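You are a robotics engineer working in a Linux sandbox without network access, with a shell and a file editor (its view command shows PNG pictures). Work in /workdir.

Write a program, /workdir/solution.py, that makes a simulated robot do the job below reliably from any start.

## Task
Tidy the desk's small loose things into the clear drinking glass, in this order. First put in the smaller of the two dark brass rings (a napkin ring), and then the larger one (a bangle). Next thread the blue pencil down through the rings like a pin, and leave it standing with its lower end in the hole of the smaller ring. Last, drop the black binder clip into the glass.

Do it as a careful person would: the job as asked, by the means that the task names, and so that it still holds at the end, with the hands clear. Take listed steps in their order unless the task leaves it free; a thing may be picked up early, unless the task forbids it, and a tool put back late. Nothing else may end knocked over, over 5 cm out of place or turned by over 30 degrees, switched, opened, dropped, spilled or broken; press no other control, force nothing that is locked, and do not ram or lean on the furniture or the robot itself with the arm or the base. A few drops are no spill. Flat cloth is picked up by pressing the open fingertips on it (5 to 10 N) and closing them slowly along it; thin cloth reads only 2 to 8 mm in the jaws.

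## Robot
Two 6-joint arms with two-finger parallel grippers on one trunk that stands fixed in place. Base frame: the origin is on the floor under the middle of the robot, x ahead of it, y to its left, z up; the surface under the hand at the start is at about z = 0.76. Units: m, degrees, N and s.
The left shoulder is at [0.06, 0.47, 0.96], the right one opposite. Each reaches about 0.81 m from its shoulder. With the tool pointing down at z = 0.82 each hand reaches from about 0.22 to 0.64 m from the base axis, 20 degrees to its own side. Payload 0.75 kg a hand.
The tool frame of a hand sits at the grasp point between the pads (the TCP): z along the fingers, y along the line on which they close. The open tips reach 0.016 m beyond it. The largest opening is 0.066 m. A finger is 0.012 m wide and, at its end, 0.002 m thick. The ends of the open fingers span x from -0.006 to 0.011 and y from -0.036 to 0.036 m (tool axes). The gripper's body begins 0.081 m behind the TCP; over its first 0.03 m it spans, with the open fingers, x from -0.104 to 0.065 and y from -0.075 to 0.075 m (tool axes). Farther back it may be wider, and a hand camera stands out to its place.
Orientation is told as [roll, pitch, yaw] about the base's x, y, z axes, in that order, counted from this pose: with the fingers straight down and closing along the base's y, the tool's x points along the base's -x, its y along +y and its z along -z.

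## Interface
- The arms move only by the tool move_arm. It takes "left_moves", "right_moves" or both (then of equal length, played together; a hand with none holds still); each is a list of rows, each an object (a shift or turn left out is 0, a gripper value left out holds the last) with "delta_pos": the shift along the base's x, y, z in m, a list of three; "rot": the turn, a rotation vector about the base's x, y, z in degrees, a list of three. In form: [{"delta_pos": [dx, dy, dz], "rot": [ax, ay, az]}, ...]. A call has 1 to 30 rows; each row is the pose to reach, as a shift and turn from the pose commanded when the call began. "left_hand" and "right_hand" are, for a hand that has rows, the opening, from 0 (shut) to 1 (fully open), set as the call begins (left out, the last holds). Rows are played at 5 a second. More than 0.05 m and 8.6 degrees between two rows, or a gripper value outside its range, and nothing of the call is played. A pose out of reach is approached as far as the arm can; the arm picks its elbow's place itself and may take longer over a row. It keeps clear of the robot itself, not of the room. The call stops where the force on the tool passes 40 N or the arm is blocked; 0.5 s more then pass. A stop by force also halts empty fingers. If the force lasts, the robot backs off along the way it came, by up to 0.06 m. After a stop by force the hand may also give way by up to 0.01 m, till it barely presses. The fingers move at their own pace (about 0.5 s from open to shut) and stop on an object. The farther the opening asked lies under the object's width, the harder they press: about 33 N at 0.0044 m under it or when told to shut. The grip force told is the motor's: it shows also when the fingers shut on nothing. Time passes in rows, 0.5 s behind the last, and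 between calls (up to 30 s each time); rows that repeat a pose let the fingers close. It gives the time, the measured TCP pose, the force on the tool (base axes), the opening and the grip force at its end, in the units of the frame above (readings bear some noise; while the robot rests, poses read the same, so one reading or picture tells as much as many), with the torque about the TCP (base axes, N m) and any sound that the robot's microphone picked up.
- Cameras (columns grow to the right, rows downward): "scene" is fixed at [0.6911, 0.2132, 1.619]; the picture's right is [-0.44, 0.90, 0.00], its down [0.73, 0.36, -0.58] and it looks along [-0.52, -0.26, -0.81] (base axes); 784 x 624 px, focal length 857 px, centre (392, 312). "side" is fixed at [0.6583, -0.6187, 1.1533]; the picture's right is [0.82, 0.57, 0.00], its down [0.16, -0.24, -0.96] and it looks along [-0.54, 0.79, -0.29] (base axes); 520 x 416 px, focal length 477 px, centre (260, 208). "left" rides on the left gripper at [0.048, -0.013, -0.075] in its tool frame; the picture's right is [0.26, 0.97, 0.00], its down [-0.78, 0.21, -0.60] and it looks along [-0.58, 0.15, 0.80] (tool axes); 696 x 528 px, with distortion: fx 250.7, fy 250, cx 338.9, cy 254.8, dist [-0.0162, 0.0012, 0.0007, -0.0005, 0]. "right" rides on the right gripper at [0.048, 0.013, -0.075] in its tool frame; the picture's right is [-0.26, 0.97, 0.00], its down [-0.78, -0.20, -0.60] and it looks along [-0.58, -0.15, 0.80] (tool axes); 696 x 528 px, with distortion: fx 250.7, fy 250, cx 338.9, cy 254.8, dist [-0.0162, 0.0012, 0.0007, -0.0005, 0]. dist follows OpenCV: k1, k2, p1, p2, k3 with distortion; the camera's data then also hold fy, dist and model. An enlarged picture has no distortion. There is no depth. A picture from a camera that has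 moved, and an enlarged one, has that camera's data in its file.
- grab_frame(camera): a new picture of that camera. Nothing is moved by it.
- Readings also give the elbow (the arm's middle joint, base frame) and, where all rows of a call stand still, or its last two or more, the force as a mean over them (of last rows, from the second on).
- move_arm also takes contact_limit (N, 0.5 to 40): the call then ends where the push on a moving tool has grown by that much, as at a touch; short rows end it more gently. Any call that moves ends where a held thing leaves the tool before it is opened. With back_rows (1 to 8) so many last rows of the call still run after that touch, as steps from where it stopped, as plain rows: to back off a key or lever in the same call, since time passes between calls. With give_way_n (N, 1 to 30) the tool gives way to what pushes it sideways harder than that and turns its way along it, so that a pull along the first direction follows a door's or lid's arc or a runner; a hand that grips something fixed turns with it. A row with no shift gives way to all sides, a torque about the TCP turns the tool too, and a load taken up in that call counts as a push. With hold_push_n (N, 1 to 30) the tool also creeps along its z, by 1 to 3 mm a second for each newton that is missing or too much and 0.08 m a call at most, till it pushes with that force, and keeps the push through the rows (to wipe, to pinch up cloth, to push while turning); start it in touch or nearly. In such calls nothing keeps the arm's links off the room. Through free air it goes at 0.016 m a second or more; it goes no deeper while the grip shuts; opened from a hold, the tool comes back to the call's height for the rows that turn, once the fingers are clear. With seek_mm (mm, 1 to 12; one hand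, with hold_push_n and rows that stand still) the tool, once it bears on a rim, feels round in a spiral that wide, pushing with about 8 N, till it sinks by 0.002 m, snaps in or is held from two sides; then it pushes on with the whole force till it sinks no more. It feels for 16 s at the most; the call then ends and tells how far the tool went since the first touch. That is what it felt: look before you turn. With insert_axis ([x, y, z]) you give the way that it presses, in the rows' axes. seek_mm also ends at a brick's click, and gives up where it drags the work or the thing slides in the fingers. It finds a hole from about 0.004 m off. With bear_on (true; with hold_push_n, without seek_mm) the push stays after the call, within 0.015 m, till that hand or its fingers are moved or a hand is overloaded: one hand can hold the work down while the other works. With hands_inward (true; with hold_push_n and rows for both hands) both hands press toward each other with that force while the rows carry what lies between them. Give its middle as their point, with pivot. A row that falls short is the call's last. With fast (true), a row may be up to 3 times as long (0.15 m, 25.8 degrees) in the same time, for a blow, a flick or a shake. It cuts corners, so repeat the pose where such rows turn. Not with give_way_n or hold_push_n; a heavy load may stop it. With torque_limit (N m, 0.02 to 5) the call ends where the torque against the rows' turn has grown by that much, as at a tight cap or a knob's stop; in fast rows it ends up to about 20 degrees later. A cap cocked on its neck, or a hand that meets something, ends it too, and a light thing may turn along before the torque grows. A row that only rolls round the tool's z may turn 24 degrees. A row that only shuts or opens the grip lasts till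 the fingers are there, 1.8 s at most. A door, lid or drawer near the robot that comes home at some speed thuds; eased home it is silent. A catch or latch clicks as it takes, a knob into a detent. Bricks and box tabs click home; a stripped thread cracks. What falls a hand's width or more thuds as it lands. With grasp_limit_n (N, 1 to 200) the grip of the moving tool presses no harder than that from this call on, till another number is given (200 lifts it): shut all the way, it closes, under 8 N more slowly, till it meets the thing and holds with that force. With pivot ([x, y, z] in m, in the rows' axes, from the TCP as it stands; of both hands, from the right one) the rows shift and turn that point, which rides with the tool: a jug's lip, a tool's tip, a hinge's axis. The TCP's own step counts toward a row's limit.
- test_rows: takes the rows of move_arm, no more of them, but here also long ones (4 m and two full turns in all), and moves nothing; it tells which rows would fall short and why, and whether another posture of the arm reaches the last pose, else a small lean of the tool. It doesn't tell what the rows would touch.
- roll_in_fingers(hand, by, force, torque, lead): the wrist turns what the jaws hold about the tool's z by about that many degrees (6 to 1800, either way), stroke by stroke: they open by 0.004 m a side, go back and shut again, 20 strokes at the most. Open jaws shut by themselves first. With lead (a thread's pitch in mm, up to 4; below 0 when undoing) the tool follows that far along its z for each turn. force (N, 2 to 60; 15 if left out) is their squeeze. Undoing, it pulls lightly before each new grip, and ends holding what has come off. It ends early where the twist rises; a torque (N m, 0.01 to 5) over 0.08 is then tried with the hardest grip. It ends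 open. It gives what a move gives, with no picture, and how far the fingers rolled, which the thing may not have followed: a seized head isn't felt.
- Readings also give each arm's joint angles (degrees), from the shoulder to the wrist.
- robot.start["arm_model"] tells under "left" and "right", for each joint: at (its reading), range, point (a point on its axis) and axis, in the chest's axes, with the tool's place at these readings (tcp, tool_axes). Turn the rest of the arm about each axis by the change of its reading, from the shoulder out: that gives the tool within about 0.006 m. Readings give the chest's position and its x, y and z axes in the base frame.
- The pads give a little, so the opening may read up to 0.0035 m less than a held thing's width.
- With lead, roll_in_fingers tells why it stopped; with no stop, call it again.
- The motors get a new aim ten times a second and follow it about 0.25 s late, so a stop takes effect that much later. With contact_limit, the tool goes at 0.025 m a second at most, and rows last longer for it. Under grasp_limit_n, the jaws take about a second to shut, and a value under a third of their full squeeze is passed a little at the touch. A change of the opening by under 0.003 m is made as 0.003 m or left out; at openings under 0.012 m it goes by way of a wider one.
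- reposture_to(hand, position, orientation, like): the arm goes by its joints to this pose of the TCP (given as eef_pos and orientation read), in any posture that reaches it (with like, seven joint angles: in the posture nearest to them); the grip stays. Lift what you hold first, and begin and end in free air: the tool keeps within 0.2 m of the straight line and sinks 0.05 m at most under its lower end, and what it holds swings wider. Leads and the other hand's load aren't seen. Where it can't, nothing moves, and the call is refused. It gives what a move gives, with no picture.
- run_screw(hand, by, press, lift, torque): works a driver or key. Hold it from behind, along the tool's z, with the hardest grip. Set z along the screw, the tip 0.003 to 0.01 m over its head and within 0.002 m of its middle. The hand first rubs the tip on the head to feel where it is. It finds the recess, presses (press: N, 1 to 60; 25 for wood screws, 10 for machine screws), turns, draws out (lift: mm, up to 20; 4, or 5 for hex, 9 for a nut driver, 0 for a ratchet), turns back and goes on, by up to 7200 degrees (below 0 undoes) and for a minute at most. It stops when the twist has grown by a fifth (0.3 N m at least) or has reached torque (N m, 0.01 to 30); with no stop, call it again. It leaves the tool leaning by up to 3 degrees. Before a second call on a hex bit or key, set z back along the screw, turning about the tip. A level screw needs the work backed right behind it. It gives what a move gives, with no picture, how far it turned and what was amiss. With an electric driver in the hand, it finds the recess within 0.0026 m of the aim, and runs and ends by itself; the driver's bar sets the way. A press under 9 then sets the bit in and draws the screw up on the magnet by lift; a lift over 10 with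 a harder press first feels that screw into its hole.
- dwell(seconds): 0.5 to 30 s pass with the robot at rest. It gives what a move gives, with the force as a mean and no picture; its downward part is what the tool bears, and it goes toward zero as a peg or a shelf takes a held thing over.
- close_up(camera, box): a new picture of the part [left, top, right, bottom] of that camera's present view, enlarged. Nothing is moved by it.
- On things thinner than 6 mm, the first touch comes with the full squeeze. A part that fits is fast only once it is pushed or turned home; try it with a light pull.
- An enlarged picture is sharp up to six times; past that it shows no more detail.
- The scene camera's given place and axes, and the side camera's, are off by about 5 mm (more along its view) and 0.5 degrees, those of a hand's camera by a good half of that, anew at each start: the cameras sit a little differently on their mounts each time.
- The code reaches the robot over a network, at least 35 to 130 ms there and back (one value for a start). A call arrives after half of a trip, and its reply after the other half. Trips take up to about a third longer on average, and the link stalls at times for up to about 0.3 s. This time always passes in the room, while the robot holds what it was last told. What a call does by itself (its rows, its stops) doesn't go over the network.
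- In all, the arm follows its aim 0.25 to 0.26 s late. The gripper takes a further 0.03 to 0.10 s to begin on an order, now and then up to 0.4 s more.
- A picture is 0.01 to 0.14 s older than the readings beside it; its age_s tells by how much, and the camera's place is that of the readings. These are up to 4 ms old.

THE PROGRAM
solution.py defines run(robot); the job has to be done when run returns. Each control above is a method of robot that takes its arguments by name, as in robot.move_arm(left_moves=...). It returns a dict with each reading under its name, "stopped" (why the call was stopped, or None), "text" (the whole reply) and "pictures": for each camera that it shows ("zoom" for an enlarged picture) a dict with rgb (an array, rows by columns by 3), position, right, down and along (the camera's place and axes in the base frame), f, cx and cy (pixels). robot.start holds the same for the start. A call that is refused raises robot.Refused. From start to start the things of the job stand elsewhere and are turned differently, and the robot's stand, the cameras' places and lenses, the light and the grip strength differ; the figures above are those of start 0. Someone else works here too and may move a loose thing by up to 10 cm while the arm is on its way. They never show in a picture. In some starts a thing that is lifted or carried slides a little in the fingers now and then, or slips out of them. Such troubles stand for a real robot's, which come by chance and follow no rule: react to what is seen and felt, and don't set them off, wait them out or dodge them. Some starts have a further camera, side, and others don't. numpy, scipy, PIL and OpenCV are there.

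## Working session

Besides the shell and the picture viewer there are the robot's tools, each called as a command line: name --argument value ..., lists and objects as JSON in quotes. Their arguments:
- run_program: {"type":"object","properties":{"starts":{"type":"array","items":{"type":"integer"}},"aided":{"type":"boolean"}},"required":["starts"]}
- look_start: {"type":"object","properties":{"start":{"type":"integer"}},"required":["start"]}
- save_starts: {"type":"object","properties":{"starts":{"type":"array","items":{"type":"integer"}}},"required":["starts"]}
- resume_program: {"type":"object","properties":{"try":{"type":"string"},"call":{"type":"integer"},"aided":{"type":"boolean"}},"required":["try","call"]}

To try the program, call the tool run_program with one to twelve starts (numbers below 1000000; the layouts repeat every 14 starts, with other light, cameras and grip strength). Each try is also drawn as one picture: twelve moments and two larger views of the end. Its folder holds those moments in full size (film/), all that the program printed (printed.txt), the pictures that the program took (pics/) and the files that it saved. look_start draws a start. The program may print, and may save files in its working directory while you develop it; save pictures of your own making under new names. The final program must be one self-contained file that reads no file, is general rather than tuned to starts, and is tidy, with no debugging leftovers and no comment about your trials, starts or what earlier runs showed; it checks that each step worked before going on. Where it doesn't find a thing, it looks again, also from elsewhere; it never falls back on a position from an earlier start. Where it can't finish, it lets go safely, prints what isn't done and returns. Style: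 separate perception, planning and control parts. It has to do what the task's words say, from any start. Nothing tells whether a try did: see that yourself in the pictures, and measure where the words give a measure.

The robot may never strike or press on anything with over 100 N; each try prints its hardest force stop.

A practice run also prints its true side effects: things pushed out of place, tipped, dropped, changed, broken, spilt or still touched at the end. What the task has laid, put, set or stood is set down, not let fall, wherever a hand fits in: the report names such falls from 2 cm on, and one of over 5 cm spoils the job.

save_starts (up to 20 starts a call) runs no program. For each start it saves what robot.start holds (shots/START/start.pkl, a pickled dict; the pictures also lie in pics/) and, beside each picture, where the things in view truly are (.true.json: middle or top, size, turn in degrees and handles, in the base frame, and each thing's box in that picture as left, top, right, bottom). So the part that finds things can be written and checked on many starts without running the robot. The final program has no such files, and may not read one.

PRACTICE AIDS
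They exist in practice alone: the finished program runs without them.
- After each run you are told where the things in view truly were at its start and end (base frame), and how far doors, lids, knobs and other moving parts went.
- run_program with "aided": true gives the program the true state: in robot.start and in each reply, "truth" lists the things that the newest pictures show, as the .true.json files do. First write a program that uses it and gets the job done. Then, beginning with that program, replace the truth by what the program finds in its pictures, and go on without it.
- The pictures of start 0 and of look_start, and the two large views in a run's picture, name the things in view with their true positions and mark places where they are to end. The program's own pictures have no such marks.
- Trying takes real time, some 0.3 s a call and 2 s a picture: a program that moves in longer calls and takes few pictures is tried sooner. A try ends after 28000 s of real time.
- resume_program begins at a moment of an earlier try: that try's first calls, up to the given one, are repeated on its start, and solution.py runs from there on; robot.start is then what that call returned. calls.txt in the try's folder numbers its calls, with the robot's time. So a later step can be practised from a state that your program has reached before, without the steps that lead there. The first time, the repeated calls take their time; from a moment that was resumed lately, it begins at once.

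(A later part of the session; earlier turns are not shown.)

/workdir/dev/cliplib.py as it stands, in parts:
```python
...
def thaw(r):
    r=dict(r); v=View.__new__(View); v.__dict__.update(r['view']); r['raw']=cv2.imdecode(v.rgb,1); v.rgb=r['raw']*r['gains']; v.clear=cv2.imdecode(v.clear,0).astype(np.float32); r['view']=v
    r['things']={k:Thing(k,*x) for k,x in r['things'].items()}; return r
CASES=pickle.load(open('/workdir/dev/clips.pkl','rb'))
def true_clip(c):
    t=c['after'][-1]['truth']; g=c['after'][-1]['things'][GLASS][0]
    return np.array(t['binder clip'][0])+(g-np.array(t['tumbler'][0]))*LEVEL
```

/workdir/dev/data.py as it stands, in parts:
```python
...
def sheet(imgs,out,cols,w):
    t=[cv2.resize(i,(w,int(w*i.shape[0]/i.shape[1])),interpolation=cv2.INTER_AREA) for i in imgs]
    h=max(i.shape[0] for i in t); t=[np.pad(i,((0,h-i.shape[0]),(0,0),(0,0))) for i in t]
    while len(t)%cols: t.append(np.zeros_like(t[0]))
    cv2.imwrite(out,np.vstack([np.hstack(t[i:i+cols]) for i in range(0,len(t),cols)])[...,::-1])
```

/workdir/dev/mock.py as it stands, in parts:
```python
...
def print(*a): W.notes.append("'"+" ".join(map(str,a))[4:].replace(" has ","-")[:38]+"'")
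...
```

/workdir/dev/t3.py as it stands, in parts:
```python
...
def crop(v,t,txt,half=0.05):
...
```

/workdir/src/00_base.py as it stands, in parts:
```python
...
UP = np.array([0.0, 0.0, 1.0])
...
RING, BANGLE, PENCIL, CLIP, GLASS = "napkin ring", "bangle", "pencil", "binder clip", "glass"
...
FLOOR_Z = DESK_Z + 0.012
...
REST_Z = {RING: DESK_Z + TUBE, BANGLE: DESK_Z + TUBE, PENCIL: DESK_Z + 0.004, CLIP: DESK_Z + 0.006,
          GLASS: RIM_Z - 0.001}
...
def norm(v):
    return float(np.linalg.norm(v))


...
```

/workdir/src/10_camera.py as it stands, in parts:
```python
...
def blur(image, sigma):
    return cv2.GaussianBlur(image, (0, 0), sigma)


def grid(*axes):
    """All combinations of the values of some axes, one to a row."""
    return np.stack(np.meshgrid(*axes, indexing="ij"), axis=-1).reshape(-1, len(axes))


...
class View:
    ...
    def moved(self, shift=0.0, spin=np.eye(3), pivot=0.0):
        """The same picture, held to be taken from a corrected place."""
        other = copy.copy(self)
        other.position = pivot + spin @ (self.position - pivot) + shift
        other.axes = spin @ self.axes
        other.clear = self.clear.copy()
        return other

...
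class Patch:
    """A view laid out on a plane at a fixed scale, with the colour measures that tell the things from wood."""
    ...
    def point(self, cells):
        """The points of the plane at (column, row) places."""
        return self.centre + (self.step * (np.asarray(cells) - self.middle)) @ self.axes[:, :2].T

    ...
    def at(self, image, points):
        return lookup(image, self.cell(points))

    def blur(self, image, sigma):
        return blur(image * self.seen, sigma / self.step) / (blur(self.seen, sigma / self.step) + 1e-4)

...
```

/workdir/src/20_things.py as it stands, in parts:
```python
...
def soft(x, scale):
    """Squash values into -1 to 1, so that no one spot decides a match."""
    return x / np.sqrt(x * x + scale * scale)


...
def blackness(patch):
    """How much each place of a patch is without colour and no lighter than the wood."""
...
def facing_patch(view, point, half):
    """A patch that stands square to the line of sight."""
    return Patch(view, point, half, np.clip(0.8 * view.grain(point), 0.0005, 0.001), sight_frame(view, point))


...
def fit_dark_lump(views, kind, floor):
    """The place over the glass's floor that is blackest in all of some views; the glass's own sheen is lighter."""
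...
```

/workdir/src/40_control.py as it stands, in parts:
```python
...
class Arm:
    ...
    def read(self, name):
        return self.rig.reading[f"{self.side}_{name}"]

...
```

```bash
cd /workdir; cat src/25_room.py; cat dev/cliplib.py dev/t32.py
```

```text
# ======================================================================================
# Perception: the cameras together, and the room
# ======================================================================================

WORK_CENTRE, WORK_HALF = np.array([0.44, 0.03, DESK_Z]), (0.25, 0.36)
SURE = {RING: 0.5, BANGLE: 0.5, GLASS: 0.42, PENCIL: 0.45, CLIP: 0.47}
IN_GLASS = {RING: 0.38, BANGLE: 0.33, PENCIL: 0.3, CLIP: 0.3}


@dataclass
class Shot:
    """A picture as the robot gives it; for a hand's camera, with that hand's readings."""
    camera: str
    view: View
    pos: np.ndarray
    axes: np.ndarray = None
    gap: float = None


def agreed(sightings):
    """Of the sightings of one kind of thing, those about the place that most of them name."""
    def about(thing):
        return [(shot, other) for shot, other in sightings if norm((other.point - thing.point)[:2]) < 0.05]

    groups = [about(thing) for _, thing in sightings]
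    return max(groups, key=lambda group: sum(thing.score ** 3 for _, thing in group), default=[])


def register(sightings, hands):
    """The turn and shift of each camera, and the places of the things, that bring all sightings into agreement."""
    cameras = sorted({shot.camera for shot, _ in sightings})
    kinds = sorted({thing.kind for _, thing in sightings})
    doubts = np.array([[3.5] * 3 + [0.004] * 3 if camera in hands else [0.5] * 3 + [0.007] * 3 for camera in cameras])
    rough = np.array([np.mean([t.point[:2] for _, t in sightings if t.kind == kind], axis=0) for kind in kinds])

    def unpack(x):
        errors = x[:doubts.size].reshape(doubts.shape) * doubts
        places = rough + 0.01 * x[doubts.size:].reshape(rough.shape)
        return ({camera: (turn(error[:3]), error[3:]) for camera, error in zip(cameras, errors)},
                {kind: np.append(place, REST_Z[kind]) for kind, place in zip(kinds, places)})

    def misfit(x):
        errors, places = unpack(x)
        rows = [x[:doubts.size]]
        for shot, thing in sightings:
            spin, shift = errors[shot.camera]
            miss = (places[thing.kind] - shift - shot.pos) @ spin + shot.pos - thing.point
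            ray = thing.point - shot.view.position
            along = miss @ unit(ray)
            sideways = 0.002 if thing.kind in RADIUS else 0.004
            rows.append(np.r_[(miss - along * unit(ray)) / sideways,
                              along / (0.002 + 0.02 * norm(ray)) * (thing.kind in RADIUS)])
        return np.concatenate(rows)

    return unpack(least_squares(misfit, np.zeros(doubts.size + rough.size), loss="soft_l1").x)


class Eyes:
    """Takes pictures, and knows how far each camera lies off its given place."""

    def __init__(self, rig):
        self.rig = rig
        pictures = {camera: rig.reading["pictures"][camera] for camera in ("scene", *rig.arms)}
        self.gains = {camera: white_balance(picture["rgb"]) for camera, picture in pictures.items()}
        self.mounts = {side: np.zeros(3) for side in rig.arms}
        self.errors = {camera: (np.eye(3), np.zeros(3)) for camera in pictures}
        self.first = [self.wrap(camera, picture) for camera, picture in pictures.items()]

    def wrap(self, camera, picture):
        view = View(picture, self.gains[camera])
        arm = self.rig.arms.get(camera)
        return Shot(camera, view, *arm.told_pose, arm.gap) if arm else Shot(camera, view, view.position)

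    def shoot(self, camera):
        return self.wrap(camera, self.rig.robot.grab_frame(camera=camera)["pictures"][camera])

    def mounted(self, shot):
        """A shot with a hand's camera put where it truly sits on the hand."""
        if shot.camera not in self.mounts:
            return shot
        view = shot.view.moved(shot.axes @ self.mounts[shot.camera])
        hide_fingers(view, shot.pos, shot.axes, shot.gap)
        return replace(shot, view=view)

    def corrected(self, shot):
        spin, shift = self.errors[shot.camera]
        return self.mounted(shot).view.moved(shift, spin, shot.pos)

    def sight(self, camera, gap=FULL_GAP, load=None):
        """What a camera takes in; for a hand's, in tool axes and past the fingers and their load."""
        shot = next(shot for shot in self.first if shot.camera == camera)
        if camera not in self.mounts:
            return self.corrected(shot)
        view = self.mounted(replace(shot, gap=gap)).view.moved(-shot.pos, shot.axes.T, shot.pos)
        if load:
            hide_thing(view, load)
        return view

    def look(self, camera, points=None):
        """A new view; if some points are given, it is enlarged so as just to show them."""
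        if points is None:
            return self.corrected(self.shoot(camera))
        arm, sight = self.rig.arms.get(camera), self.sight(camera)
        pixels = sight.project((points - arm.pos) @ arm.axes if arm else points)
        size = np.array(sight.clear.shape[::-1])
        box = np.r_[np.clip(pixels.min(axis=0), 0, size - 80), np.clip(pixels.max(axis=0), 80, size)]
        reply = self.rig.robot.close_up(camera=camera, box=box.astype(int).tolist())
        return self.corrected(self.wrap(camera, reply["pictures"]["zoom"]))

    def calibrate(self, shots):
        """Find the cameras' errors from pictures that were taken with the fingers open."""
        for side in self.mounts:
            self.mounts[side] = fit_mount([shot for shot in shots if shot.camera == side])
        shots = [self.mounted(shot) for shot in shots]
        sightings = []
        for kind in SURE:
            sightings += agreed([(shot, thing) for shot in shots
                                 for thing in find_things(shot.view, kind, WORK_CENTRE, WORK_HALF)[:1]
                                 if thing.score > SURE[kind] + (0.1 if kind == PENCIL else 0.03)])
        if not sightings:
            return {}
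        errors, places = register(sightings, self.mounts)
        self.errors.update(errors)
        for side, arm in self.rig.arms.items():
            arm.kin.skew, arm.kin.offset = self.errors[side]
        best = {thing.kind: (shot, thing) for shot, thing in sorted(sightings, key=lambda pair: pair[1].score)}
        return {kind: replace(thing, point=places[kind], way=UP if kind in RADIUS else
                              heading(azimuth_of(self.errors[shot.camera][0] @ thing.way)))
                for kind, (shot, thing) in best.items()}


def on_plane(view, point, z):
    """Where the line of sight through a point meets a level plane."""
    ray = point - view.position
    return view.position + ray * (z - view.position[2]) / ray[2]


def spot(view, kind, centre=WORK_CENTRE, half=WORK_HALF, least=0.75, way=None, demand=1.0):
    """The thing of some kind that a view shows at rest on the desk, or None.

    A weaker match will do for one that points the way it is known to.
    """
    for thing in find_things(view, kind, centre, half, least)[:1]:
        familiar = kind not in RADIUS and way is not None and angle_between(thing.way, way) < 15
        if thing.score > SURE[kind] * (0.6 if familiar else demand):
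            near = norm(thing.point - view.position) < 0.25
            return thing if near else replace(thing, point=on_plane(view, thing.point, REST_Z[kind]))
    return None


def from_corner(out, over):
    """The distance to a block, from how far out of its side and how far over its top a point is."""
    return np.where((out > 0) & (over > 0), np.hypot(out, over), np.maximum(out, over))


class Room:
    """The things, and the clutter that the hands have to keep clear of.

    The desk is trusted to reach no nearer to the robot than the nearest thing on it.
    """

    CELL = 0.008
    LOW, HIGH = np.array([0.19, -0.5, DESK_Z + 0.004]), np.array([0.8, 0.55, DESK_Z + 0.27])
    PAPER_TOP, CLUTTER_TOP, BACK = DESK_Z + 0.05, DESK_Z + 0.135, 0.65
    STAND_FRONT, STAND_TOP = 0.18, 0.832

    def __init__(self, views, things):
        self.things = things
        self.inside = set()
        self.lookalikes = [other for view in views for other in find_things(view, CLIP, WORK_CENTRE, WORK_HALF)
                           if CLIP in things and other.score > 0.37
                           and min(thing.distance(other.point) for thing in things.values()) > 0.03]
        depths = np.concatenate([thing.spine()[0][:, 0] for thing in things.values()])
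        self.front, self.back = depths.min(), depths.max() + 0.12
        ticks = [np.arange(low, high, self.CELL) for low, high in zip(self.LOW, self.HIGH)]
        cells = grid(*ticks).reshape(*map(len, ticks), 3)
        filled = (cells[..., 2] < self.CLUTTER_TOP) | (cells[..., 0] > self.BACK)
        pale, shown = 0, 0
        for view in views:
            wood, paper = self.surfaces(view)
            filled &= lookup(wood, view.project(cells)) < 0.5
            pale = pale + lookup(paper, view.project(cells[:, :, 2]))
            shown = shown + view.shows(cells[:, :, 2])
        paper = ndimage.binary_opening(pale > 0.4 * shown + 0.1, np.ones((8, 8)))
        filled &= ~(ndimage.binary_dilation(paper, iterations=5)[..., None] & (cells[..., 2] > self.PAPER_TOP))
        filled = np.logical_and.accumulate(filled, axis=2)
        filled &= ndimage.binary_opening(filled[..., 0], np.ones((2, 2)))[..., None]
        self.distance = self.CELL * (ndimage.distance_transform_edt(~filled) - ndimage.distance_transform_edt(filled))

    def surfaces(self, view):
        """Which pixels of a view show bare wood or one of the things, and which show paper."""
        red, green, blue = np.moveaxis(np.log(blur(view.rgb, 1.0) + 4), -1, 0)
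        redness, light = red - blue, (red + green + blue) / 3
        sample = (view.clear > 0) & (redness > 0.15)
        if sample.sum() < 500:
            return 0 * view.clear, 0 * view.clear
        wood = (red - green > max(0.3 * np.median((red - green)[sample]), 0.07)).astype(np.float32)
        paper = (light > np.median(light[sample]) + 0.5) * (1 - wood)
        for thing in self.things.values():
            centres, radius = thing.spine()
            if thing.kind == GLASS:
                centres = np.vstack([centres, centres - [0, 0, RIM_Z - DESK_Z]])
            balls = centres[:, None] + (radius + 0.006) * np.vstack([circle(1.0, 8), UP])
            cv2.fillConvexPoly(wood, cv2.convexHull(view.project(balls.reshape(-1, 3)).astype(np.int32)), 1)
        return cv2.erode(wood * view.clear, np.ones((3, 3))), paper * view.clear

    def mistakes(self, thing):
        """Whether a sighting is likely of some other small black thing, which was there beside the clip."""
        near = any(norm(thing.point - other.point) < 0.035 for other in self.lookalikes)
        return thing.kind == CLIP and thing.score < 0.56 and near

    def from_clutter(self, points, skip=None):
        """The distance to where clutter may be and to the things on the desk; it is negative inside."""
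        inside = np.clip(points, self.LOW, self.HIGH - self.CELL)
        index = np.round((inside - self.LOW) / self.CELL).astype(int)
        distance = self.distance[index[..., 0], index[..., 1], index[..., 2]] + np.linalg.norm(points - inside, axis=-1)
        loose = [thing for kind, thing in self.things.items() if kind not in self.inside | {GLASS, skip}]
        return np.min([distance - self.CELL, self.back - points[..., 0]] + [t.distance(points) for t in loose], axis=0)

    def from_glass(self, points, hollow=False, skip=None):
        """The distance to the glass with all that is in it; to its wall and each thing, if it is taken as hollow.

        What lies under the pencil counts as filled, since a hand could not rise from there.
        """
        out = np.linalg.norm((points - self.things[GLASS].point)[..., :2], axis=-1) - 0.038
        over = points[..., 2] - RIM_Z
        if hollow:
            distance = np.hypot(out - 0.055 * np.minimum(over, 0), np.maximum(over, 0)) - 0.002
        else:
            distance = from_corner(out, over) - 0.002
        if BANGLE in self.inside - {skip}:
            distance = np.minimum(distance, self.things[BANGLE].distance(points))
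        if PENCIL in self.inside - {skip}:
            tip, up = self.things[PENCIL].point, -self.things[PENCIL].way
            along = np.clip((points - tip) @ (up * LEVEL) / max(up @ (up * LEVEL), 1e-4), 0, PENCIL_LENGTH)
            raised = at_height(points, np.maximum(points[..., 2], tip[2] + along * up[2]))
            distance = np.minimum(distance, self.things[PENCIL].distance(raised))
        return distance

    def from_sweep(self, points):
        """The distance to all the space into which the pencil may lean, unless it is known to lie on the desk."""
        if PENCIL in self.things and PENCIL not in self.inside:
            return self.from_glass(points)
        out = np.linalg.norm((points - self.things[GLASS].point)[..., :2], axis=-1) - 0.07
        return from_corner(out, points[..., 2] - FLOOR_Z - PENCIL_LENGTH)

    def from_stand(self, points):
        return from_corner(points[..., 0] - self.STAND_FRONT, points[..., 2] - self.STAND_TOP)

    def relief(self):
        """The heights at which something that falls into the glass is stopped, for a narrow and a wide margin.

        It is a map of 1 mm cells, with the glass's axis in the middle.
        """
        steps = np.arange(-60, 61) * 0.001
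        places = grid(steps, steps).reshape(len(steps), len(steps), 2)
        layers = []
        for margin in (0.0005, 0.003):
            top = np.where(np.linalg.norm(places, axis=-1) > 0.035 - margin, RIM_Z + margin, FLOOR_Z + 2 * TUBE)
            for kind in self.inside - {RING}:
                centres, radius = self.things[kind].spine()
                centres = np.vstack([centres, centres[:1]]) if kind in RADIUS else centres
                for centre in np.linspace(centres[:-1], centres[1:], 5).reshape(-1, 3):
                    bulge = (radius + margin) ** 2 - ((places + (self.things[GLASS].point - centre)[:2]) ** 2).sum(-1)
                    top = np.where(bulge > 0, np.maximum(top, centre[2] + np.sqrt(np.abs(bulge))), top)
            layers.append(top)
        return np.stack(layers, axis=-1).astype(np.float32)

    def follow_glass(self, glass):
        """Take a new place of the glass, with all that is in it; gives how far that is from the old one."""
        shift = (glass.point - self.things[GLASS].point) * LEVEL
        for kind in self.inside | {GLASS}:
            self.things[kind] = replace(self.things[kind], point=self.things[kind].point + shift)
        return norm(shift)
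import sys; ARGS=sys.argv[1:]; __name__='x'
exec(open('/workdir/dev/rec.py').read().split("if __name__")[0])
def thaw(r):
    r=dict(r); v=View.__new__(View); v.__dict__.update(r['view']); r['raw']=cv2.imdecode(v.rgb,1); v.rgb=r['raw']*r['gains']; v.clear=cv2.imdecode(v.clear,0).astype(np.float32); r['view']=v
    r['things']={k:Thing(k,*x) for k,x in r['things'].items()}; return r
CASES=pickle.load(open('/workdir/dev/clips.pkl','rb'))
def true_clip(c):
    t=c['after'][-1]['truth']; g=c['after'][-1]['things'][GLASS][0]
    return np.array(t['binder clip'][0])+(g-np.array(t['tumbler'][0]))*LEVEL
exec(open('/workdir/dev/cliplib.py').read())
ims=[]
for c in CASES[int(ARGS[0]):int(ARGS[1])]:
    p=true_clip(c)
    for k,r in enumerate(map(thaw,[c['before'][0],c['after'][0],c['after'][1]])):
        im=crop(r,r['things'][GLASS].point-0.035*UP,0.065,[p[None]] if k else [],200,1.6)
        if k==0: cv2.putText(im,c['name'].replace('start','')+f' {p[2]:.3f}',(2,14),0,0.5,(255,255,0),1)
        ims.append(im)
sheet(ims,'/workdir/v/a.png',6,200)
```

```bash
cd /workdir; ls runs/036_start67; cat runs/036_start67/printed.txt | tail -20; cat dev/rec.py; cat dev/tail.py; cat dev/mk.sh dev/mocks.sh dev/ev.sh
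```

```text
calls.txt
film
film.png
pics
printed.txt
solution.py
[0.3738, 0.2187, 0.78] [-1.8, 1.4, -1.8] 0.0 [-0.7, -10.8, -158.0]
[0.3755, 0.2179, 0.7798] [-3.9, 2.9, 2.7] 0.0
[0.3768, 0.2172, 0.7799] [-9.8, 6.2, 4.4] 0.0
[0.3768, 0.2171, 0.778] [-10.0, 7.3, 10.4] 0.0
[0.377, 0.2171, 0.778] [-12.0, 9.0, 19.3] 0.0
exec(open('/workdir/dev/env.py').read())
def rec(run):
    R=pickle.load(open(glob.glob(f'/workdir/runs/{run}*/rec.pkl')[0],'rb'))
    for r in R:
        v=View.__new__(View); v.__dict__.update(r['view']); r['raw']=cv2.imdecode(v.rgb,1); v.rgb=r['raw']*r['gains']; v.clear=cv2.imdecode(v.clear,0).astype(np.float32); r['view']=v
        r['things']={k:Thing(k,*x) for k,x in r['things'].items()}
    return R
def crop(r,centre=None,half=0.08,draw=(),size=400,gain=1.0):
    v=r['view']; c=r['things'][GLASS].point if centre is None else centre
    p=v.project(c); h=half/v.grain(c)*(1.0 if r['cam'] in('scene','side') else 1.15); k=size/2/h
    im=cv2.warpAffine(np.clip(r['raw']*gain,0,255).astype(np.uint8),np.array([[k,0,size/2-k*p[0]],[0,k,size/2-k*p[1]]]),(size,size),flags=cv2.INTER_CUBIC)
    for t in draw:
        for q in v.project(t.spine()[0] if isinstance(t,Thing) else t): cv2.circle(im,tuple(((q-p)*k+size/2).round().astype(int).tolist()),1,(0,255,0),-1)
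    return im
if __name__=='__main__':
    R=rec(sys.argv[1]); ims=[]
    for i in map(int,sys.argv[2:]):
        r=R[i]; im=r['raw'].copy() if r['cam']!='scene' else crop(r,half=0.12,size=528); im=np.clip(im*1.4,0,255).astype(np.uint8); cv2.putText(im,f"{i} {r['cam']}",(5,22),0,0.8,(255,255,0),2); ims.append(im)
    sheet(ims,'/workdir/v/a.png',min(len(ims),3),520)


# ---- development only
import pickle, time, traceback
np.set_printoptions(precision=4, suppress=True, linewidth=200)
_log = open('log.txt', 'w'); _rec = []; _truth = {}; _job = [None]; _others = {}
_KIND = {'napkin ring': RING, 'brass bangle': BANGLE, 'tumbler': GLASS, 'pencil': PENCIL, 'binder clip': CLIP}
_print = print
def print(*a):
    _print(*a); _say('PRINT', *a)
def _yp(axes):
    yaw = azimuth_of(axes[:, 1]) - 90
    return f'yaw {yaw % 360:.0f} p {np.degrees(np.arctan2(axes[:, 2] @ heading(yaw), -axes[2, 2])):.0f}'
def _f(x):
    if isinstance(x, Thing): return f'<{x.kind[:6]} {x.point.round(4)} {x.way.round(2)} s{x.score:.2f}>'
    if isinstance(x, Arm): return x.side
    if isinstance(x, Grip): return f'G({x.kind[:6]} p{x.pitch:.0f} r{x.round:.0f} b{x.back} l{x.roll:.0f})'
    if isinstance(x, Pick): return f'Pick({x.arm and x.arm.side} {_f(x.grip)} yaw {x.yaw:.0f} c{x.cost:.1f} relay {_f(x.relay)})'
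    if isinstance(x, Pose): return f'Pose({_f(x.pos)} {_f(x.axes)} c{x.cost:.1f})'
    if isinstance(x, View): return 'view'
    if isinstance(x, np.ndarray): return _yp(x) if x.shape == (3, 3) else str(x.round(4)) if x.size < 7 else f'arr{x.shape}'
    if isinstance(x, (list, tuple)): return '[' + ' '.join(map(_f, x)) + ']'
    if isinstance(x, float): return f'{x:.4f}'
    return str(x)[:60]
def _say(*a):
    j = _job[0]
    _print(f'{j.rig.reading["clock"]:6.1f}' if j else '', *a, file=_log, flush=True)
def _wrap(owner, name, state=False, top=False):
    g = globals()
    fn = g[name] if owner is None else getattr(owner, name)
    def w(*a, **k):
        if top and _depth[0]: return fn(*a, **k)
        _depth[0] += owner is Planner
        try: r = fn(*a, **k)
        except Exception as e:
            _say(name, '!!', type(e).__name__, e, '' if isinstance(e, Trouble) else traceback.format_exc()[-900:]); raise
        finally: _depth[0] -= owner is Planner
        arm = next((x.arm if isinstance(x, Pick) else x for x in a if isinstance(x, (Arm, Pick))), None)
        _say(name, _f([x for x in a[owner is not None:] if not isinstance(x, (View, list))]), '->', _f(r), f'| {arm.pos.round(4)} gap {arm.gap:.4f} F {np.round(arm.read("wrist_force"))}' if state and arm else '')
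        return r
    if owner is None: g[name] = w
    else: setattr(owner, name, w)
_depth = [0]
for _n in ('pick', 'release', 'viewpoint', 'pushing', 'pencil_line', 'retrieval'): _wrap(Planner, _n, top=True)
for _n in ('travel', 'set_down', 'steer', 'draw_out', 'hover', 'push_down', 'thread', 'put_in', 'take'): _wrap(Hands, _n, state=True)
for _n in ('bring', 'inspect', 'do', 'pencil_strays'): _wrap(Job, _n)
for _n in ('trim', 'grip', 'feel'): _wrap(Arm, _n, state=True)
_drive = Arm.drive
def _newdrive(self, aims, gap=None):
    _drive(self, aims, gap)
    if self.pos[2] < 0.80 or ((self.gap < 0.008 or self.gap > 0.044) and self.pos[2] < 0.925): _say('   low', self.pos.round(4), 'F', np.round(self.read('wrist_force')), 'lag', (self.command - self.q).round(2), 'slack', self.slack.round(1))
Arm.drive = _newdrive
for _n in ('thing', 'glass', 'glance', 'glass_moved'): _wrap(Watch, _n)
for _n in ('fit_ring', 'fit_upright_pencil', 'fit_standing_pencil', 'fit_dark_lump'): _wrap(None, _n)
_align = align
def align(view, *a):
    v, m = _align(view, *a); g = a[0].point
    _say('align', f'{m:.2f}', 'shift', (1000 * (view.position + view.axes @ v.axes.T @ (g - v.position) - g)).round(1), 'tilt', turn_between(view.axes, v.axes).round(1), f'grain {1000 * v.grain(g):.2f}')
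    _rec[-1] = _rec[-1][:5] + ((v.position, v.axes, m),)
    return v, m
_look = Eyes.look
def _keep(self, camera, points=None):
    v = _look(self, camera, points); _rec.append((camera, _job[0].rig.reading['clock'], v, dict(_truth), dict(_job[0].room.things) if _job[0].room else {}, None))
    _say('  pic', len(_rec) - 1, camera, 'call', _job[0].rig.robot.n); return v
Eyes.look = _keep
class _Robot:
    def __init__(s, r):
        s.r = r; s.start = dict(r.start); s.Refused = r.Refused; s.n = 0; s.odd = None
        if len(s.start.get('pictures') or {}) < 3: s.start['pictures'] = {c: r.grab_frame(camera=c)['pictures'][c] for c in ('scene', 'left', 'right')}
    def move_arm(s, **k):
        s.n += 1; r = s.r.move_arm(**k)
        if r['stopped']: _say('STOPPED call', s.n, r['stopped'])
        odd = [l for l in r['text'].split('\n') if l and not l.startswith(('left_', 'right_', 'clock', 'chest', 'truth', 'truly'))]
        if odd and odd != s.odd: _say('TEXT', str(odd)[:300])
        s.odd = odd
        return r
    def grab_frame(s, **k): return s.seen(s.r.grab_frame(**k))
    def close_up(s, **k): return s.seen(s.r.close_up(**k))
    def seen(s, r):
        s.n += 1
        for t in r.get('truth') or []:
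            if t['name'] in _KIND:
                new = (t['centre'], t['yaw'], t['tilt'])
                if _truth.get(t['name']) != new: _say('  TRUE', t['name'], *new)
                _truth[t['name']] = new
            elif 'centre' in t:
                old = _others.setdefault(t['name'], [])
                if all(norm(np.subtract(t['centre'], c)) > 0.0015 for c in old):
                    if old and _job[0] and getattr(_job[0], 'room', None): _say('  OTHER', t['name'], t['centre'], t.get('tilt'))
                    old.append(t['centre'])
        return r
_init = Job.__init__
def _newinit(self, robot):
    self.rig = Rig(robot); self.room = None; _job[0] = self; _init(self, robot)
Job.__init__ = _newinit
_run = run
def run(robot):
    t0 = time.process_time()
    try: _run(_Robot(robot))
    except Exception: _say(traceback.format_exc()); _print(traceback.format_exc()[-600:])
    j = _job[0]
    if j and j.room: _say('END', _f(list(j.room.things.values())), j.room.inside, "cpu", round(time.process_time() - t0), "MB", __import__("resource").getrusage(0).ru_maxrss // 1024, "lookalikes", len(j.room.lookalikes))
    out = []
    for cam, t, v, tr, th, al in _rec:
        d = dict(v.__dict__); g = j.eyes.gains[cam]
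        d['rgb'] = cv2.imencode('.png', np.clip(np.round(v.rgb / g), 0, 255).astype(np.uint8))[1]; d['clear'] = cv2.imencode('.png', v.clear.astype(np.uint8))[1]
        out.append(dict(al=al, cam=cam, t=t, view=d, gains=g, truth=tr, things={k: (x.point, x.way) for k, x in th.items()}))
    pickle.dump(out, open('rec.pkl', 'wb'))
#!/bin/sh
cd /workdir; if [ "$1" = final ]; then cat src/*.py > solution.py; else cat src/*.py dev/tail.py > solution.py; fi; python -c "import ast;ast.parse(open('solution.py').read())"; python -m pyflakes solution.py 2>/dev/null | head
#!/bin/sh
cd /workdir
(timeout 560 python dev/mock.py $(seq $1 2 $2) > /tmp/m0.txt 2>&1 & timeout 560 python dev/mock.py $(seq $(($1+1)) 2 $2) > /tmp/m1.txt 2>&1; wait)
cat /tmp/m0.txt /tmp/m1.txt | sort -n > /tmp/m.txt
echo ok $(grep -c ' OK ' /tmp/m.txt) relays $(grep -o '[0-9]R' /tmp/m.txt | wc -l); grep -v ' OK ' /tmp/m.txt | cut -c1-300
#!/bin/sh
# ev.sh RUN : the main events of a run
grep -e PRINT -e '!!' -e ' pick ' -e retrieval -e draw_out -e push_down -e strays -e END -e ' do ' -e STOPPED /workdir/runs/$1/log.txt | grep -v -e 'bring !!' | sed 's/ -> None//; s/\] \+/] /g; s/  \+/ /g; s/ | .*//' | cut -c1-${W:-130}
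```

```bash
cd /workdir; python - <<'E'
import sys; sys.argv=['x']
exec(open('/workdir/dev/cliplib.py').read())
for i,c in enumerate(CASES):
    print(i,c['name'],len(c['before']),len(c['after']),np.round(true_clip(c)-c['after'][-1]['things'][GLASS][0],3), [r['camera'] for r in c['before']], [r['camera'] for r in c['after']])
print(CASES[0].keys(), CASES[0]['after'][0].keys())
E
grep -l "clips.pkl" dev/*.py
```

```text
dev/cliplib.py
dev/t31.pyTraceback (most recent call last):
  File "<stdin>", line 4, in <module>
KeyError: 'camera'
```

```bash
cd /workdir; cat runs/036_start67/solution.py | tail -40; cat runs/036_start67/calls.txt | tail -12; cat dev/t31.py; ls -la --time-style=full-iso runs/036_start67 runs/035_start67 dev/t3*.py | head -40
```

```text
def run(robot):
    r = robot.start
    print(r["left_eef_pos"], r["left_wrist_force"], r["left_finger_gap"], r["left_orientation"])
    robot.close_up(camera="left", box=[240, 120, 480, 300])
    for i in range(8):
        r = robot.move_arm(left_moves=[{"delta_pos": [0, 0, -0.004]}])
        print(r["left_eef_pos"], r["left_wrist_force"], r["left_finger_gap"])
        if r["left_wrist_force"][2] > 18: break
    robot.close_up(camera="left", box=[240, 120, 480, 300])
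127 198.2 s move_arm
128 199.0 s move_arm
129 199.8 s move_arm
130 200.6 s move_arm
131 201.4 s move_arm
132 202.6 s move_arm
133 202.6 s close_up
134 203.5 s move_arm
135 204.3 s move_arm
136 205.1 s move_arm
137 205.8 s move_arm
138 205.9 s close_up
"""collect the views in which the clip was sought in the glass"""
import sys; ARGS=sys.argv[1:]; __name__='x'
exec(open('/workdir/dev/rec.py').read().split("if __name__")[0])
import re, os
cases=[]
for d in sorted(glob.glob('/workdir/runs/0*')):
    if not os.path.exists(d+'/rec.pkl') or not os.path.exists(d+'/log.txt'): continue
    L=open(d+'/log.txt').read().split('\n')
    if not any('fit_dark' in l for l in L): continue
    R=rec(os.path.basename(d)+'/../'+os.path.basename(d)) if False else None
    R=pickle.load(open(d+'/rec.pkl','rb'))
    def load(i):
        r=dict(R[i]); v=View.__new__(View); v.__dict__.update(r['view'])
        if r['al'] is None: return None
        v.position,v.axes=r['al'][:2]; r['view']=dict(v.__dict__); return r
    pics=[]; groups=[]; truth={}
    for l in L:
        m=re.search(r'  pic (\d+) (\w+)',l)
        if m: pics.append((int(m[1]),m[2]))
        if ' inspect [' in l and '->' in l or 'fit_dark' in l:
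            al=[i for i,c in pics if R[i]['al'] is not None and R[i]['al'][2]>0.27]
            sc=[i for i in al if R[i]['cam']=='scene'][-1:]; hd=[i for i in al if R[i]['cam']!='scene'][-1:]
            if 'fit_dark' in l and groups:
                first=next((g for g in groups[::-1] if g[2]),None)
                cases.append(dict(name=os.path.basename(d),after=[load(i) for i in sc+hd],before=[load(i) for i in first[0]+first[1]]))
            if ' inspect [' in l: groups.append((sc,hd,'clip' not in l))
print(len(cases)); pickle.dump(cases,open('/workdir/dev/clips.pkl','wb'))
-rw-r--r-- 1 agent agent 1368 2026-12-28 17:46:33.555330017 +0000 dev/t3.py
-rw-r--r-- 1 agent agent 3027 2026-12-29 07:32:31.299625722 +0000 dev/t30.py
-rw-r--r-- 1 agent agent 1541 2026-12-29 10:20:54.663554464 +0000 dev/t31.py
-rw-r--r-- 1 agent agent  450 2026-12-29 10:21:00.459554707 +0000 dev/t32.py

runs/035_start67:
total 28832
drwxr-xr-x  4 agent agent     4096 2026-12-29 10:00:35.655503373 +0000 .
drwxr-xr-x 96 agent agent     4096 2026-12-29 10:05:00.107514457 +0000 ..
-rw-r--r--  1 agent agent     5677 1970-01-01 00:00:00.000000000 +0000 calls.txt
drwxr-xr-x  2 agent agent     4096 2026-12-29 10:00:35.591503370 +0000 film
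-rw-r--r--  1 agent agent  1198188 1970-01-01 00:00:00.000000000 +0000 film.png
-rw-r--r--  1 agent agent    39391 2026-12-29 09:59:55.875501706 +0000 log.txt
drwxr-xr-x  2 agent agent     4096 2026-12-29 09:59:28.003244611 +0000 pics
-rw-r--r--  1 agent agent        0 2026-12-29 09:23:57.816568460 +0000 printed.txt
-rw-r--r--  1 agent agent 28135268 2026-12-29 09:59:58.279501806 +0000 rec.pkl
-rw-r--r--  1 agent agent   115835 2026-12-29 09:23:56.520025399 +0000 solution.py

runs/036_start67:
total 1188
drwxr-xr-x  4 agent agent    4096 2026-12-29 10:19:30.871550952 +0000 .
drwxr-xr-x 96 agent agent    4096 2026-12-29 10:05:00.107514457 +0000 ..
-rw-r--r--  1 agent agent    2774 1970-01-01 00:00:00.000000000 +0000 calls.txt
drwxr-xr-x  2 agent agent    4096 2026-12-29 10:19:30.859550952 +0000 film
-rw-r--r--  1 agent agent 1186093 1970-01-01 00:00:00.000000000 +0000 film.png
drwxr-xr-x  2 agent agent    4096 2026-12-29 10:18:53.662415095 +0000 pics
-rw-r--r--  1 agent agent     252 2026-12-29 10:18:51.599549306 +0000 printed.txt
-rw-r--r--  1 agent agent     473 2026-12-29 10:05:00.127514458 +0000 solution.py
```

```bash
cd /workdir; python - <<'E'
import sys; sys.argv=['x']
exec(open('/workdir/dev/cliplib.py').read())
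for i,c in enumerate(CASES):
    print(i,c['name'],np.round(true_clip(c)-c['after'][-1]['things'][GLASS][0],3), [r['cam'] for r in c['before']], [r['cam'] for r in c['after']])
print(CASES[0].keys(), CASES[0]['after'][0].keys())
E
```

```text
0 024_start21 [ 0.007 -0.008 -0.053] ['scene', 'left'] ['scene', 'right']
1 024_start23 [ 0.006 -0.001 -0.056] ['scene', 'right'] ['scene', 'left']
2 024_start24 [-0.012  0.014 -0.05 ] ['scene', 'right'] ['scene', 'left']
3 024_start25 [ 0.008 -0.008 -0.033] ['scene', 'right'] ['scene', 'left']
4 025_start27 [ 0.01   0.005 -0.058] ['scene', 'right'] ['scene', 'left']
5 025_start28 [ 0.011  0.001 -0.051] ['scene', 'right'] ['scene', 'left']
6 025_start29 [-0.029 -0.003 -0.052] ['scene', 'right'] ['scene', 'left']
7 025_start30 [-0.004  0.008 -0.011] ['scene', 'left'] ['scene', 'left']
8 025_start33 [ 0.001 -0.007 -0.028] ['scene', 'right'] ['scene', 'left']
9 025_start36 [ 0.004 -0.008 -0.06 ] ['scene', 'left'] ['scene', 'left']
10 025_start37 [ 0.008 -0.011 -0.041] ['scene', 'right'] ['scene', 'left']
11 026_start39 [ 0.001 -0.018 -0.016] ['scene', 'right'] ['scene', 'left']
12 026_start39 [ 0.002 -0.026 -0.051] ['scene', 'right'] ['scene', 'left']
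13 026_start40 [ 0.006 -0.004 -0.052] ['scene', 'right'] ['scene', 'left']
14 026_start41 [ 0.005  0.003 -0.053] ['scene', 'right'] ['scene', 'left']
15 026_start42 [ 0.004  0.004 -0.001] ['scene', 'right'] ['scene', 'left']
16 026_start42 [ 0.002  0.004 -0.009] ['scene', 'right'] ['scene', 'right']
17 026_start43 [ 0.007 -0.007 -0.042] ['scene', 'right'] ['scene', 'left']
18 026_start44 [ 0.163 -0.161 -0.083] ['scene', 'left'] ['scene', 'left']
19 026_start44 [ 0.01   0.006 -0.043] ['scene', 'left'] ['scene', 'left']
20 028_start40 [ 0.004 -0.01  -0.042] ['scene', 'right'] ['scene', 'left']
21 029_start45 [-0.002  0.007 -0.056] ['scene', 'right'] ['scene', 'left']
22 029_start46 [ 0.01  -0.001 -0.013] ['scene', 'left'] ['scene', 'left']
23 029_start47 [-0.005 -0.013 -0.056] ['scene', 'left'] ['scene', 'right']
24 029_start48 [ 0.009 -0.001 -0.054] ['scene', 'right'] ['scene', 'left']
25 029_start49 [ 0.008  0.003 -0.051] ['scene', 'right'] ['scene', 'right']
26 029_start50 [ 0.006 -0.006 -0.052] ['scene', 'right'] ['scene', 'left']
27 030_start51 [ 0.011 -0.001 -0.042] ['scene', 'right'] ['scene', 'left']
28 030_start52 [ 0.    -0.024 -0.052] ['scene', 'right'] ['scene', 'left']
29 030_start53 [-0.008 -0.008 -0.011] ['scene', 'left'] ['scene', 'left']
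30 030_start53 [-0.007 -0.007 -0.013] ['scene', 'left'] ['scene', 'left']
31 030_start53 [-0.006 -0.008 -0.014] ['scene', 'left'] ['scene', 'left']
32 030_start54 [-0.001 -0.002 -0.022] ['scene', 'right'] ['scene', 'left']
33 030_start55 [-0.006 -0.006 -0.042] ['scene', 'right'] ['scene', 'left']
34 030_start56 [-0.006  0.011 -0.055] ['scene', 'left'] ['scene', 'left']
35 035_start61 [ 0.004  0.005 -0.047] ['scene', 'right'] ['scene', 'right']
36 035_start65 [ 0.003 -0.008 -0.042] ['scene', 'right'] ['scene', 'left']
37 035_start65 [ 0.004 -0.008 -0.043] ['scene', 'right'] ['scene', 'right']
38 035_start67 [ 0.017 -0.01  -0.04 ] ['scene', 'left'] ['scene', 'left']
dict_keys(['name', 'after', 'before']) dict_keys(['al', 'cam', 't', 'view', 'gains', 'truth', 'things'])
```

```bash
cd /workdir; python dev/t32.py 29 39
```

```text
(no output)
```

View /workdir/v/a.png

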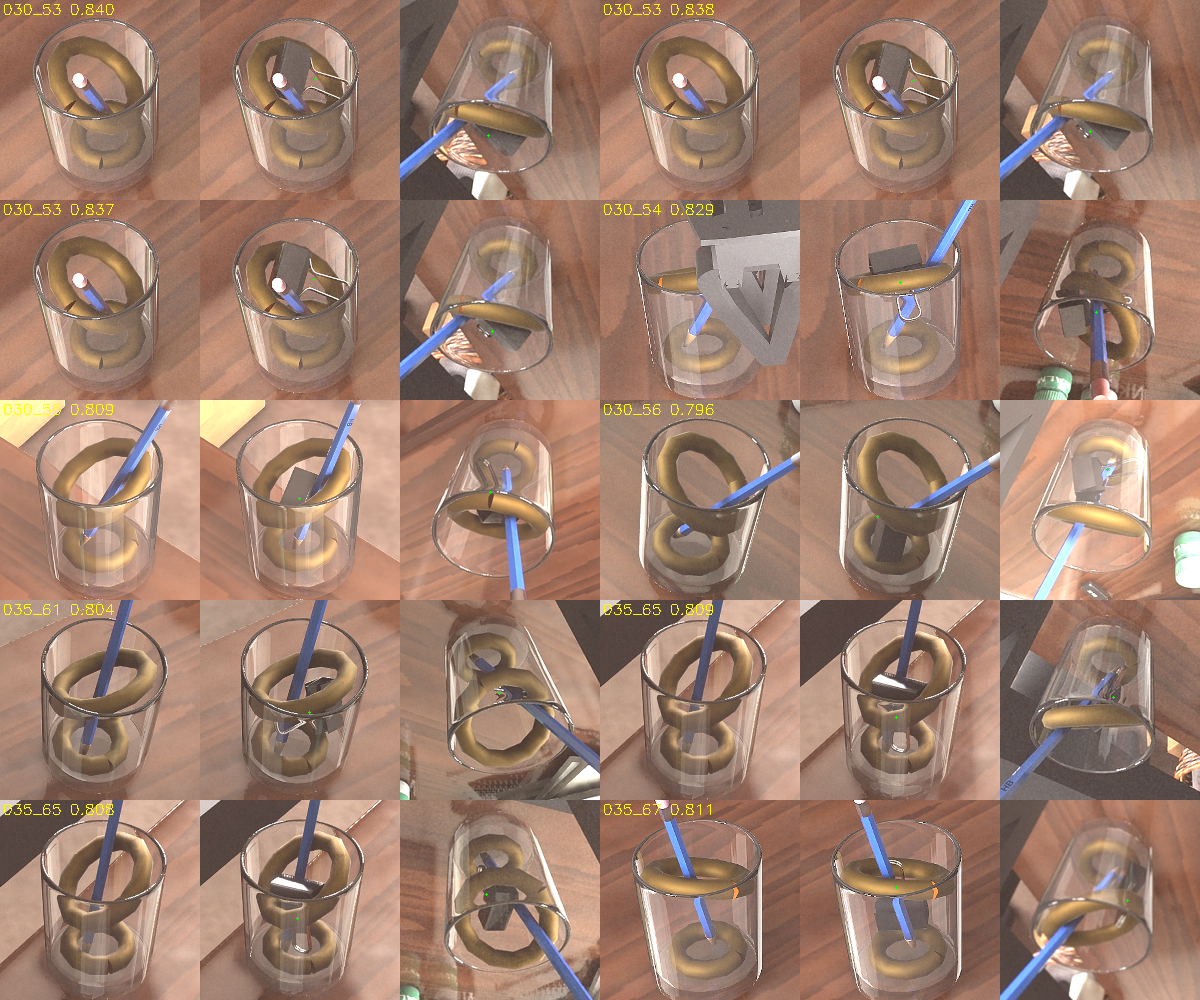

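```bash
cd /workdir; cat > dev/t33.py <<'E'
exec(open('/workdir/dev/cliplib.py').read())
def greyness(patch):
    seen = patch.seen > 0
    wood = seen & (patch.redness >= np.percentile(patch.redness[seen], 60))
    redness, brass = (patch.blur(image, 0.001) for image in (patch.redness, patch.brass))
    colour = np.hypot(redness / max(0.5 * np.median(redness[wood]), 0.12), brass / 0.15)
    return patch.seen / (1 + colour ** 4)
def darkness(patch):
    red, seen = patch.blur(patch.light + patch.redness / 2, 0.001), patch.seen > 0
    wood = np.median(red[seen & (patch.redness >= np.percentile(patch.redness[seen], 60))])
    return blackness(patch) * (0.5 + 0.5 * soft(wood - red - 0.15, 0.06))
def news(patch, earlier):
    old = Patch(earlier, patch.centre, patch.middle * patch.step, patch.step, patch.axes)
    change = 0
    for name in ('light', 'redness', 'brass'):
        d = patch.blur(getattr(patch, name) - getattr(old, name), 0.0015)
        change = change + (d - np.median(d)) ** 2
    return greyness(patch) * change / (change + S ** 2)
S=0.15
def fit2(views, earlier, floor, fl=0.15):
    sideways = np.arange(-0.027, 0.028, 0.003)
    places = grid(sideways, sideways, np.arange(0.012, 0.1, 0.003))
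    places = floor + places[np.hypot(places[:, 0], places[:, 1]) < 0.025]
    scores = []; ims=[]
    for i, view in enumerate(views):
        patch = facing_patch(view, floor + 0.05 * UP, 0.08)
        im = news(patch, earlier) if i == 0 else darkness(patch)
        ims.append(im)
        scores.append(patch.at(patch.blur(im, 0.004), places))
    s = scores[0] * (fl + scores[1])
    b=np.argmax(s)
    return places[b], scores[0][b], scores[1][b], scores[0].max(), ims
out=[]
for i,c in enumerate(CASES):
    b=thaw(c['before'][0]); A=[thaw(r) for r in c['after']]
    g=A[-1]['things'][GLASS].point; floor=g+(FLOOR_Z-REST_Z[GLASS])*UP
    views=[a['view'].moved(g-a['things'][GLASS].point) for a in A]
    earlier=b['view'].moved(g-b['things'][GLASS].point)
    p=true_clip(c)
    old=fit_dark_lump(views,CLIP,floor)
    q,s0,s1,sm,ims=fit2(views,earlier,floor)
    print(f"{i:2d} {c['name'][:3]}_{c['name'][-2:]} z {p[2]:.3f} | old s {old.score:.2f} z {old.point[2]:.3f} d {1000*norm(old.point-p):3.0f} | new s {s0:.2f} {s1:.2f} max {sm:.2f} z {q[2]:.3f} d {1000*norm(q-p):3.0f}")
    out.append((views,ims,p,q,A))
pickle.dump([(o[1],o[2],o[3]) for o in out],open('/tmp/t33.pkl','wb'))
if ARGS:
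    ims=[]
    for k in map(int,ARGS):
        views,maps,p,q,A=out[k]
        for a,m in zip(A,maps):
            im=crop(a,a['things'][GLASS].point-0.03*UP,0.08,[q[None]],240,1.6); cv2.putText(im,str(k),(2,14),0,0.5,(255,255,0),1); ims.append(im)
            ims.append(cv2.resize(np.repeat((255*m).astype(np.uint8)[...,None],3,2),(240,240)))
    sheet(ims,'/workdir/v/a.png',4,240)
E
python dev/t33.py
```

```text
 0 024_21 z 0.800 | old s 0.46 z 0.813 d  17 | new s 0.53 0.30 max 0.57 z 0.813 d  17
 1 024_23 z 0.798 | old s 0.55 z 0.799 d   4 | new s 0.66 0.49 max 0.82 z 0.811 d  22
 2 024_24 z 0.799 | old s 0.36 z 0.785 d  32 | new s 0.85 0.72 max 0.88 z 0.791 d  22
 3 024_25 z 0.809 | old s 0.58 z 0.775 d  41 | new s 0.67 0.42 max 0.76 z 0.775 d  41
 4 025_27 z 0.793 | old s 0.68 z 0.808 d  17 | new s 0.45 0.90 max 0.76 z 0.868 d  80
 5 025_28 z 0.800 | old s 0.50 z 0.835 d  48 | new s 0.75 0.70 max 0.88 z 0.808 d  12
 6 025_29 z 0.799 | old s 0.63 z 0.811 d  13 | new s 0.59 0.83 max 0.59 z 0.817 d  20
 7 025_30 z 0.840 | old s 0.80 z 0.832 d  12 | new s 0.79 0.77 max 0.79 z 0.829 d  18
 8 025_33 z 0.823 | old s 0.88 z 0.835 d  16 | new s 0.85 0.89 max 0.85 z 0.835 d  16
 9 025_36 z 0.791 | old s 0.58 z 0.790 d  18 | new s 0.51 0.40 max 0.56 z 0.790 d  19
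10 025_37 z 0.810 | old s 0.78 z 0.835 d  27 | new s 0.81 0.68 max 0.81 z 0.835 d  27
11 026_39 z 0.835 | old s 0.75 z 0.853 d  28 | new s 0.86 0.73 max 0.88 z 0.847 d  19
12 026_39 z 0.800 | old s 0.76 z 0.808 d   8 | new s 0.75 0.70 max 0.82 z 0.811 d  12
13 026_40 z 0.799 | old s 0.41 z 0.802 d  17 | new s 0.37 0.30 max 0.59 z 0.808 d  21
14 026_41 z 0.798 | old s 0.66 z 0.790 d  21 | new s 0.66 0.54 max 0.67 z 0.793 d  17
15 026_42 z 0.850 | old s 0.56 z 0.844 d  23 | new s 0.53 0.51 max 0.61 z 0.835 d  16
16 026_42 z 0.842 | old s 0.46 z 0.832 d  17 | new s 0.52 0.36 max 0.55 z 0.835 d  13
17 026_43 z 0.809 | old s 0.59 z 0.835 d  29 | new s 0.72 0.42 max 0.78 z 0.835 d  29
18 026_44 z 0.768 | old s 0.23 z 0.835 d 255 | new s 0.02 0.22 max 0.03 z 0.868 d 245
19 026_44 z 0.808 | old s 0.43 z 0.817 d  30 | new s 0.66 0.25 max 0.79 z 0.817 d  28
20 028_40 z 0.809 | old s 0.72 z 0.829 d  23 | new s 0.66 0.70 max 0.66 z 0.832 d  26
21 029_45 z 0.795 | old s 0.45 z 0.814 d  21 | new s 0.48 0.47 max 0.50 z 0.823 d  30
22 029_46 z 0.838 | old s 0.50 z 0.835 d   9 | new s 0.69 0.34 max 0.71 z 0.835 d   9
23 029_47 z 0.795 | old s 0.46 z 0.784 d  14 | new s 0.54 0.37 max 0.55 z 0.784 d  14
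24 029_48 z 0.797 | old s 0.57 z 0.805 d  19 | new s 0.35 0.39 max 0.47 z 0.805 d  18
25 029_49 z 0.800 | old s 0.42 z 0.820 d  28 | new s 0.32 0.46 max 0.40 z 0.823 d  31
26 029_50 z 0.799 | old s 0.55 z 0.787 d  16 | new s 0.68 0.34 max 0.73 z 0.799 d  23
27 030_51 z 0.809 | old s 0.64 z 0.832 d  24 | new s 0.48 0.80 max 0.53 z 0.832 d  24
28 030_52 z 0.799 | old s 0.64 z 0.811 d  13 | new s 0.48 0.73 max 0.56 z 0.811 d  13
29 030_53 z 0.840 | old s 0.78 z 0.847 d  16 | new s 0.79 0.73 max 0.80 z 0.847 d  16
30 030_53 z 0.838 | old s 0.74 z 0.844 d  17 | new s 0.80 0.72 max 0.80 z 0.844 d  17
31 030_53 z 0.837 | old s 0.75 z 0.841 d  16 | new s 0.80 0.75 max 0.80 z 0.844 d  17
32 030_54 z 0.829 | old s 0.71 z 0.829 d  23 | new s 0.54 0.65 max 0.71 z 0.832 d  22
33 030_55 z 0.809 | old s 0.70 z 0.835 d  27 | new s 0.82 0.60 max 0.87 z 0.832 d  24
34 030_56 z 0.796 | old s 0.60 z 0.784 d  19 | new s 0.56 0.53 max 0.58 z 0.784 d  19
35 035_61 z 0.804 | old s 0.60 z 0.793 d  20 | new s 0.60 0.45 max 0.68 z 0.790 d  22
36 035_65 z 0.809 | old s 0.55 z 0.871 d  68 | new s 0.56 0.61 max 0.58 z 0.853 d  47
37 035_65 z 0.808 | old s 0.65 z 0.817 d  16 | new s 0.57 0.74 max 0.58 z 0.823 d  20
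38 035_67 z 0.811 | old s 0.73 z 0.790 d  22 | new s 0.69 0.72 max 0.70 z 0.790 d  22
```

```bash
cd /workdir; python dev/t33.py 4 36 15 11 25 > /dev/null
```

```text
(no output)
```

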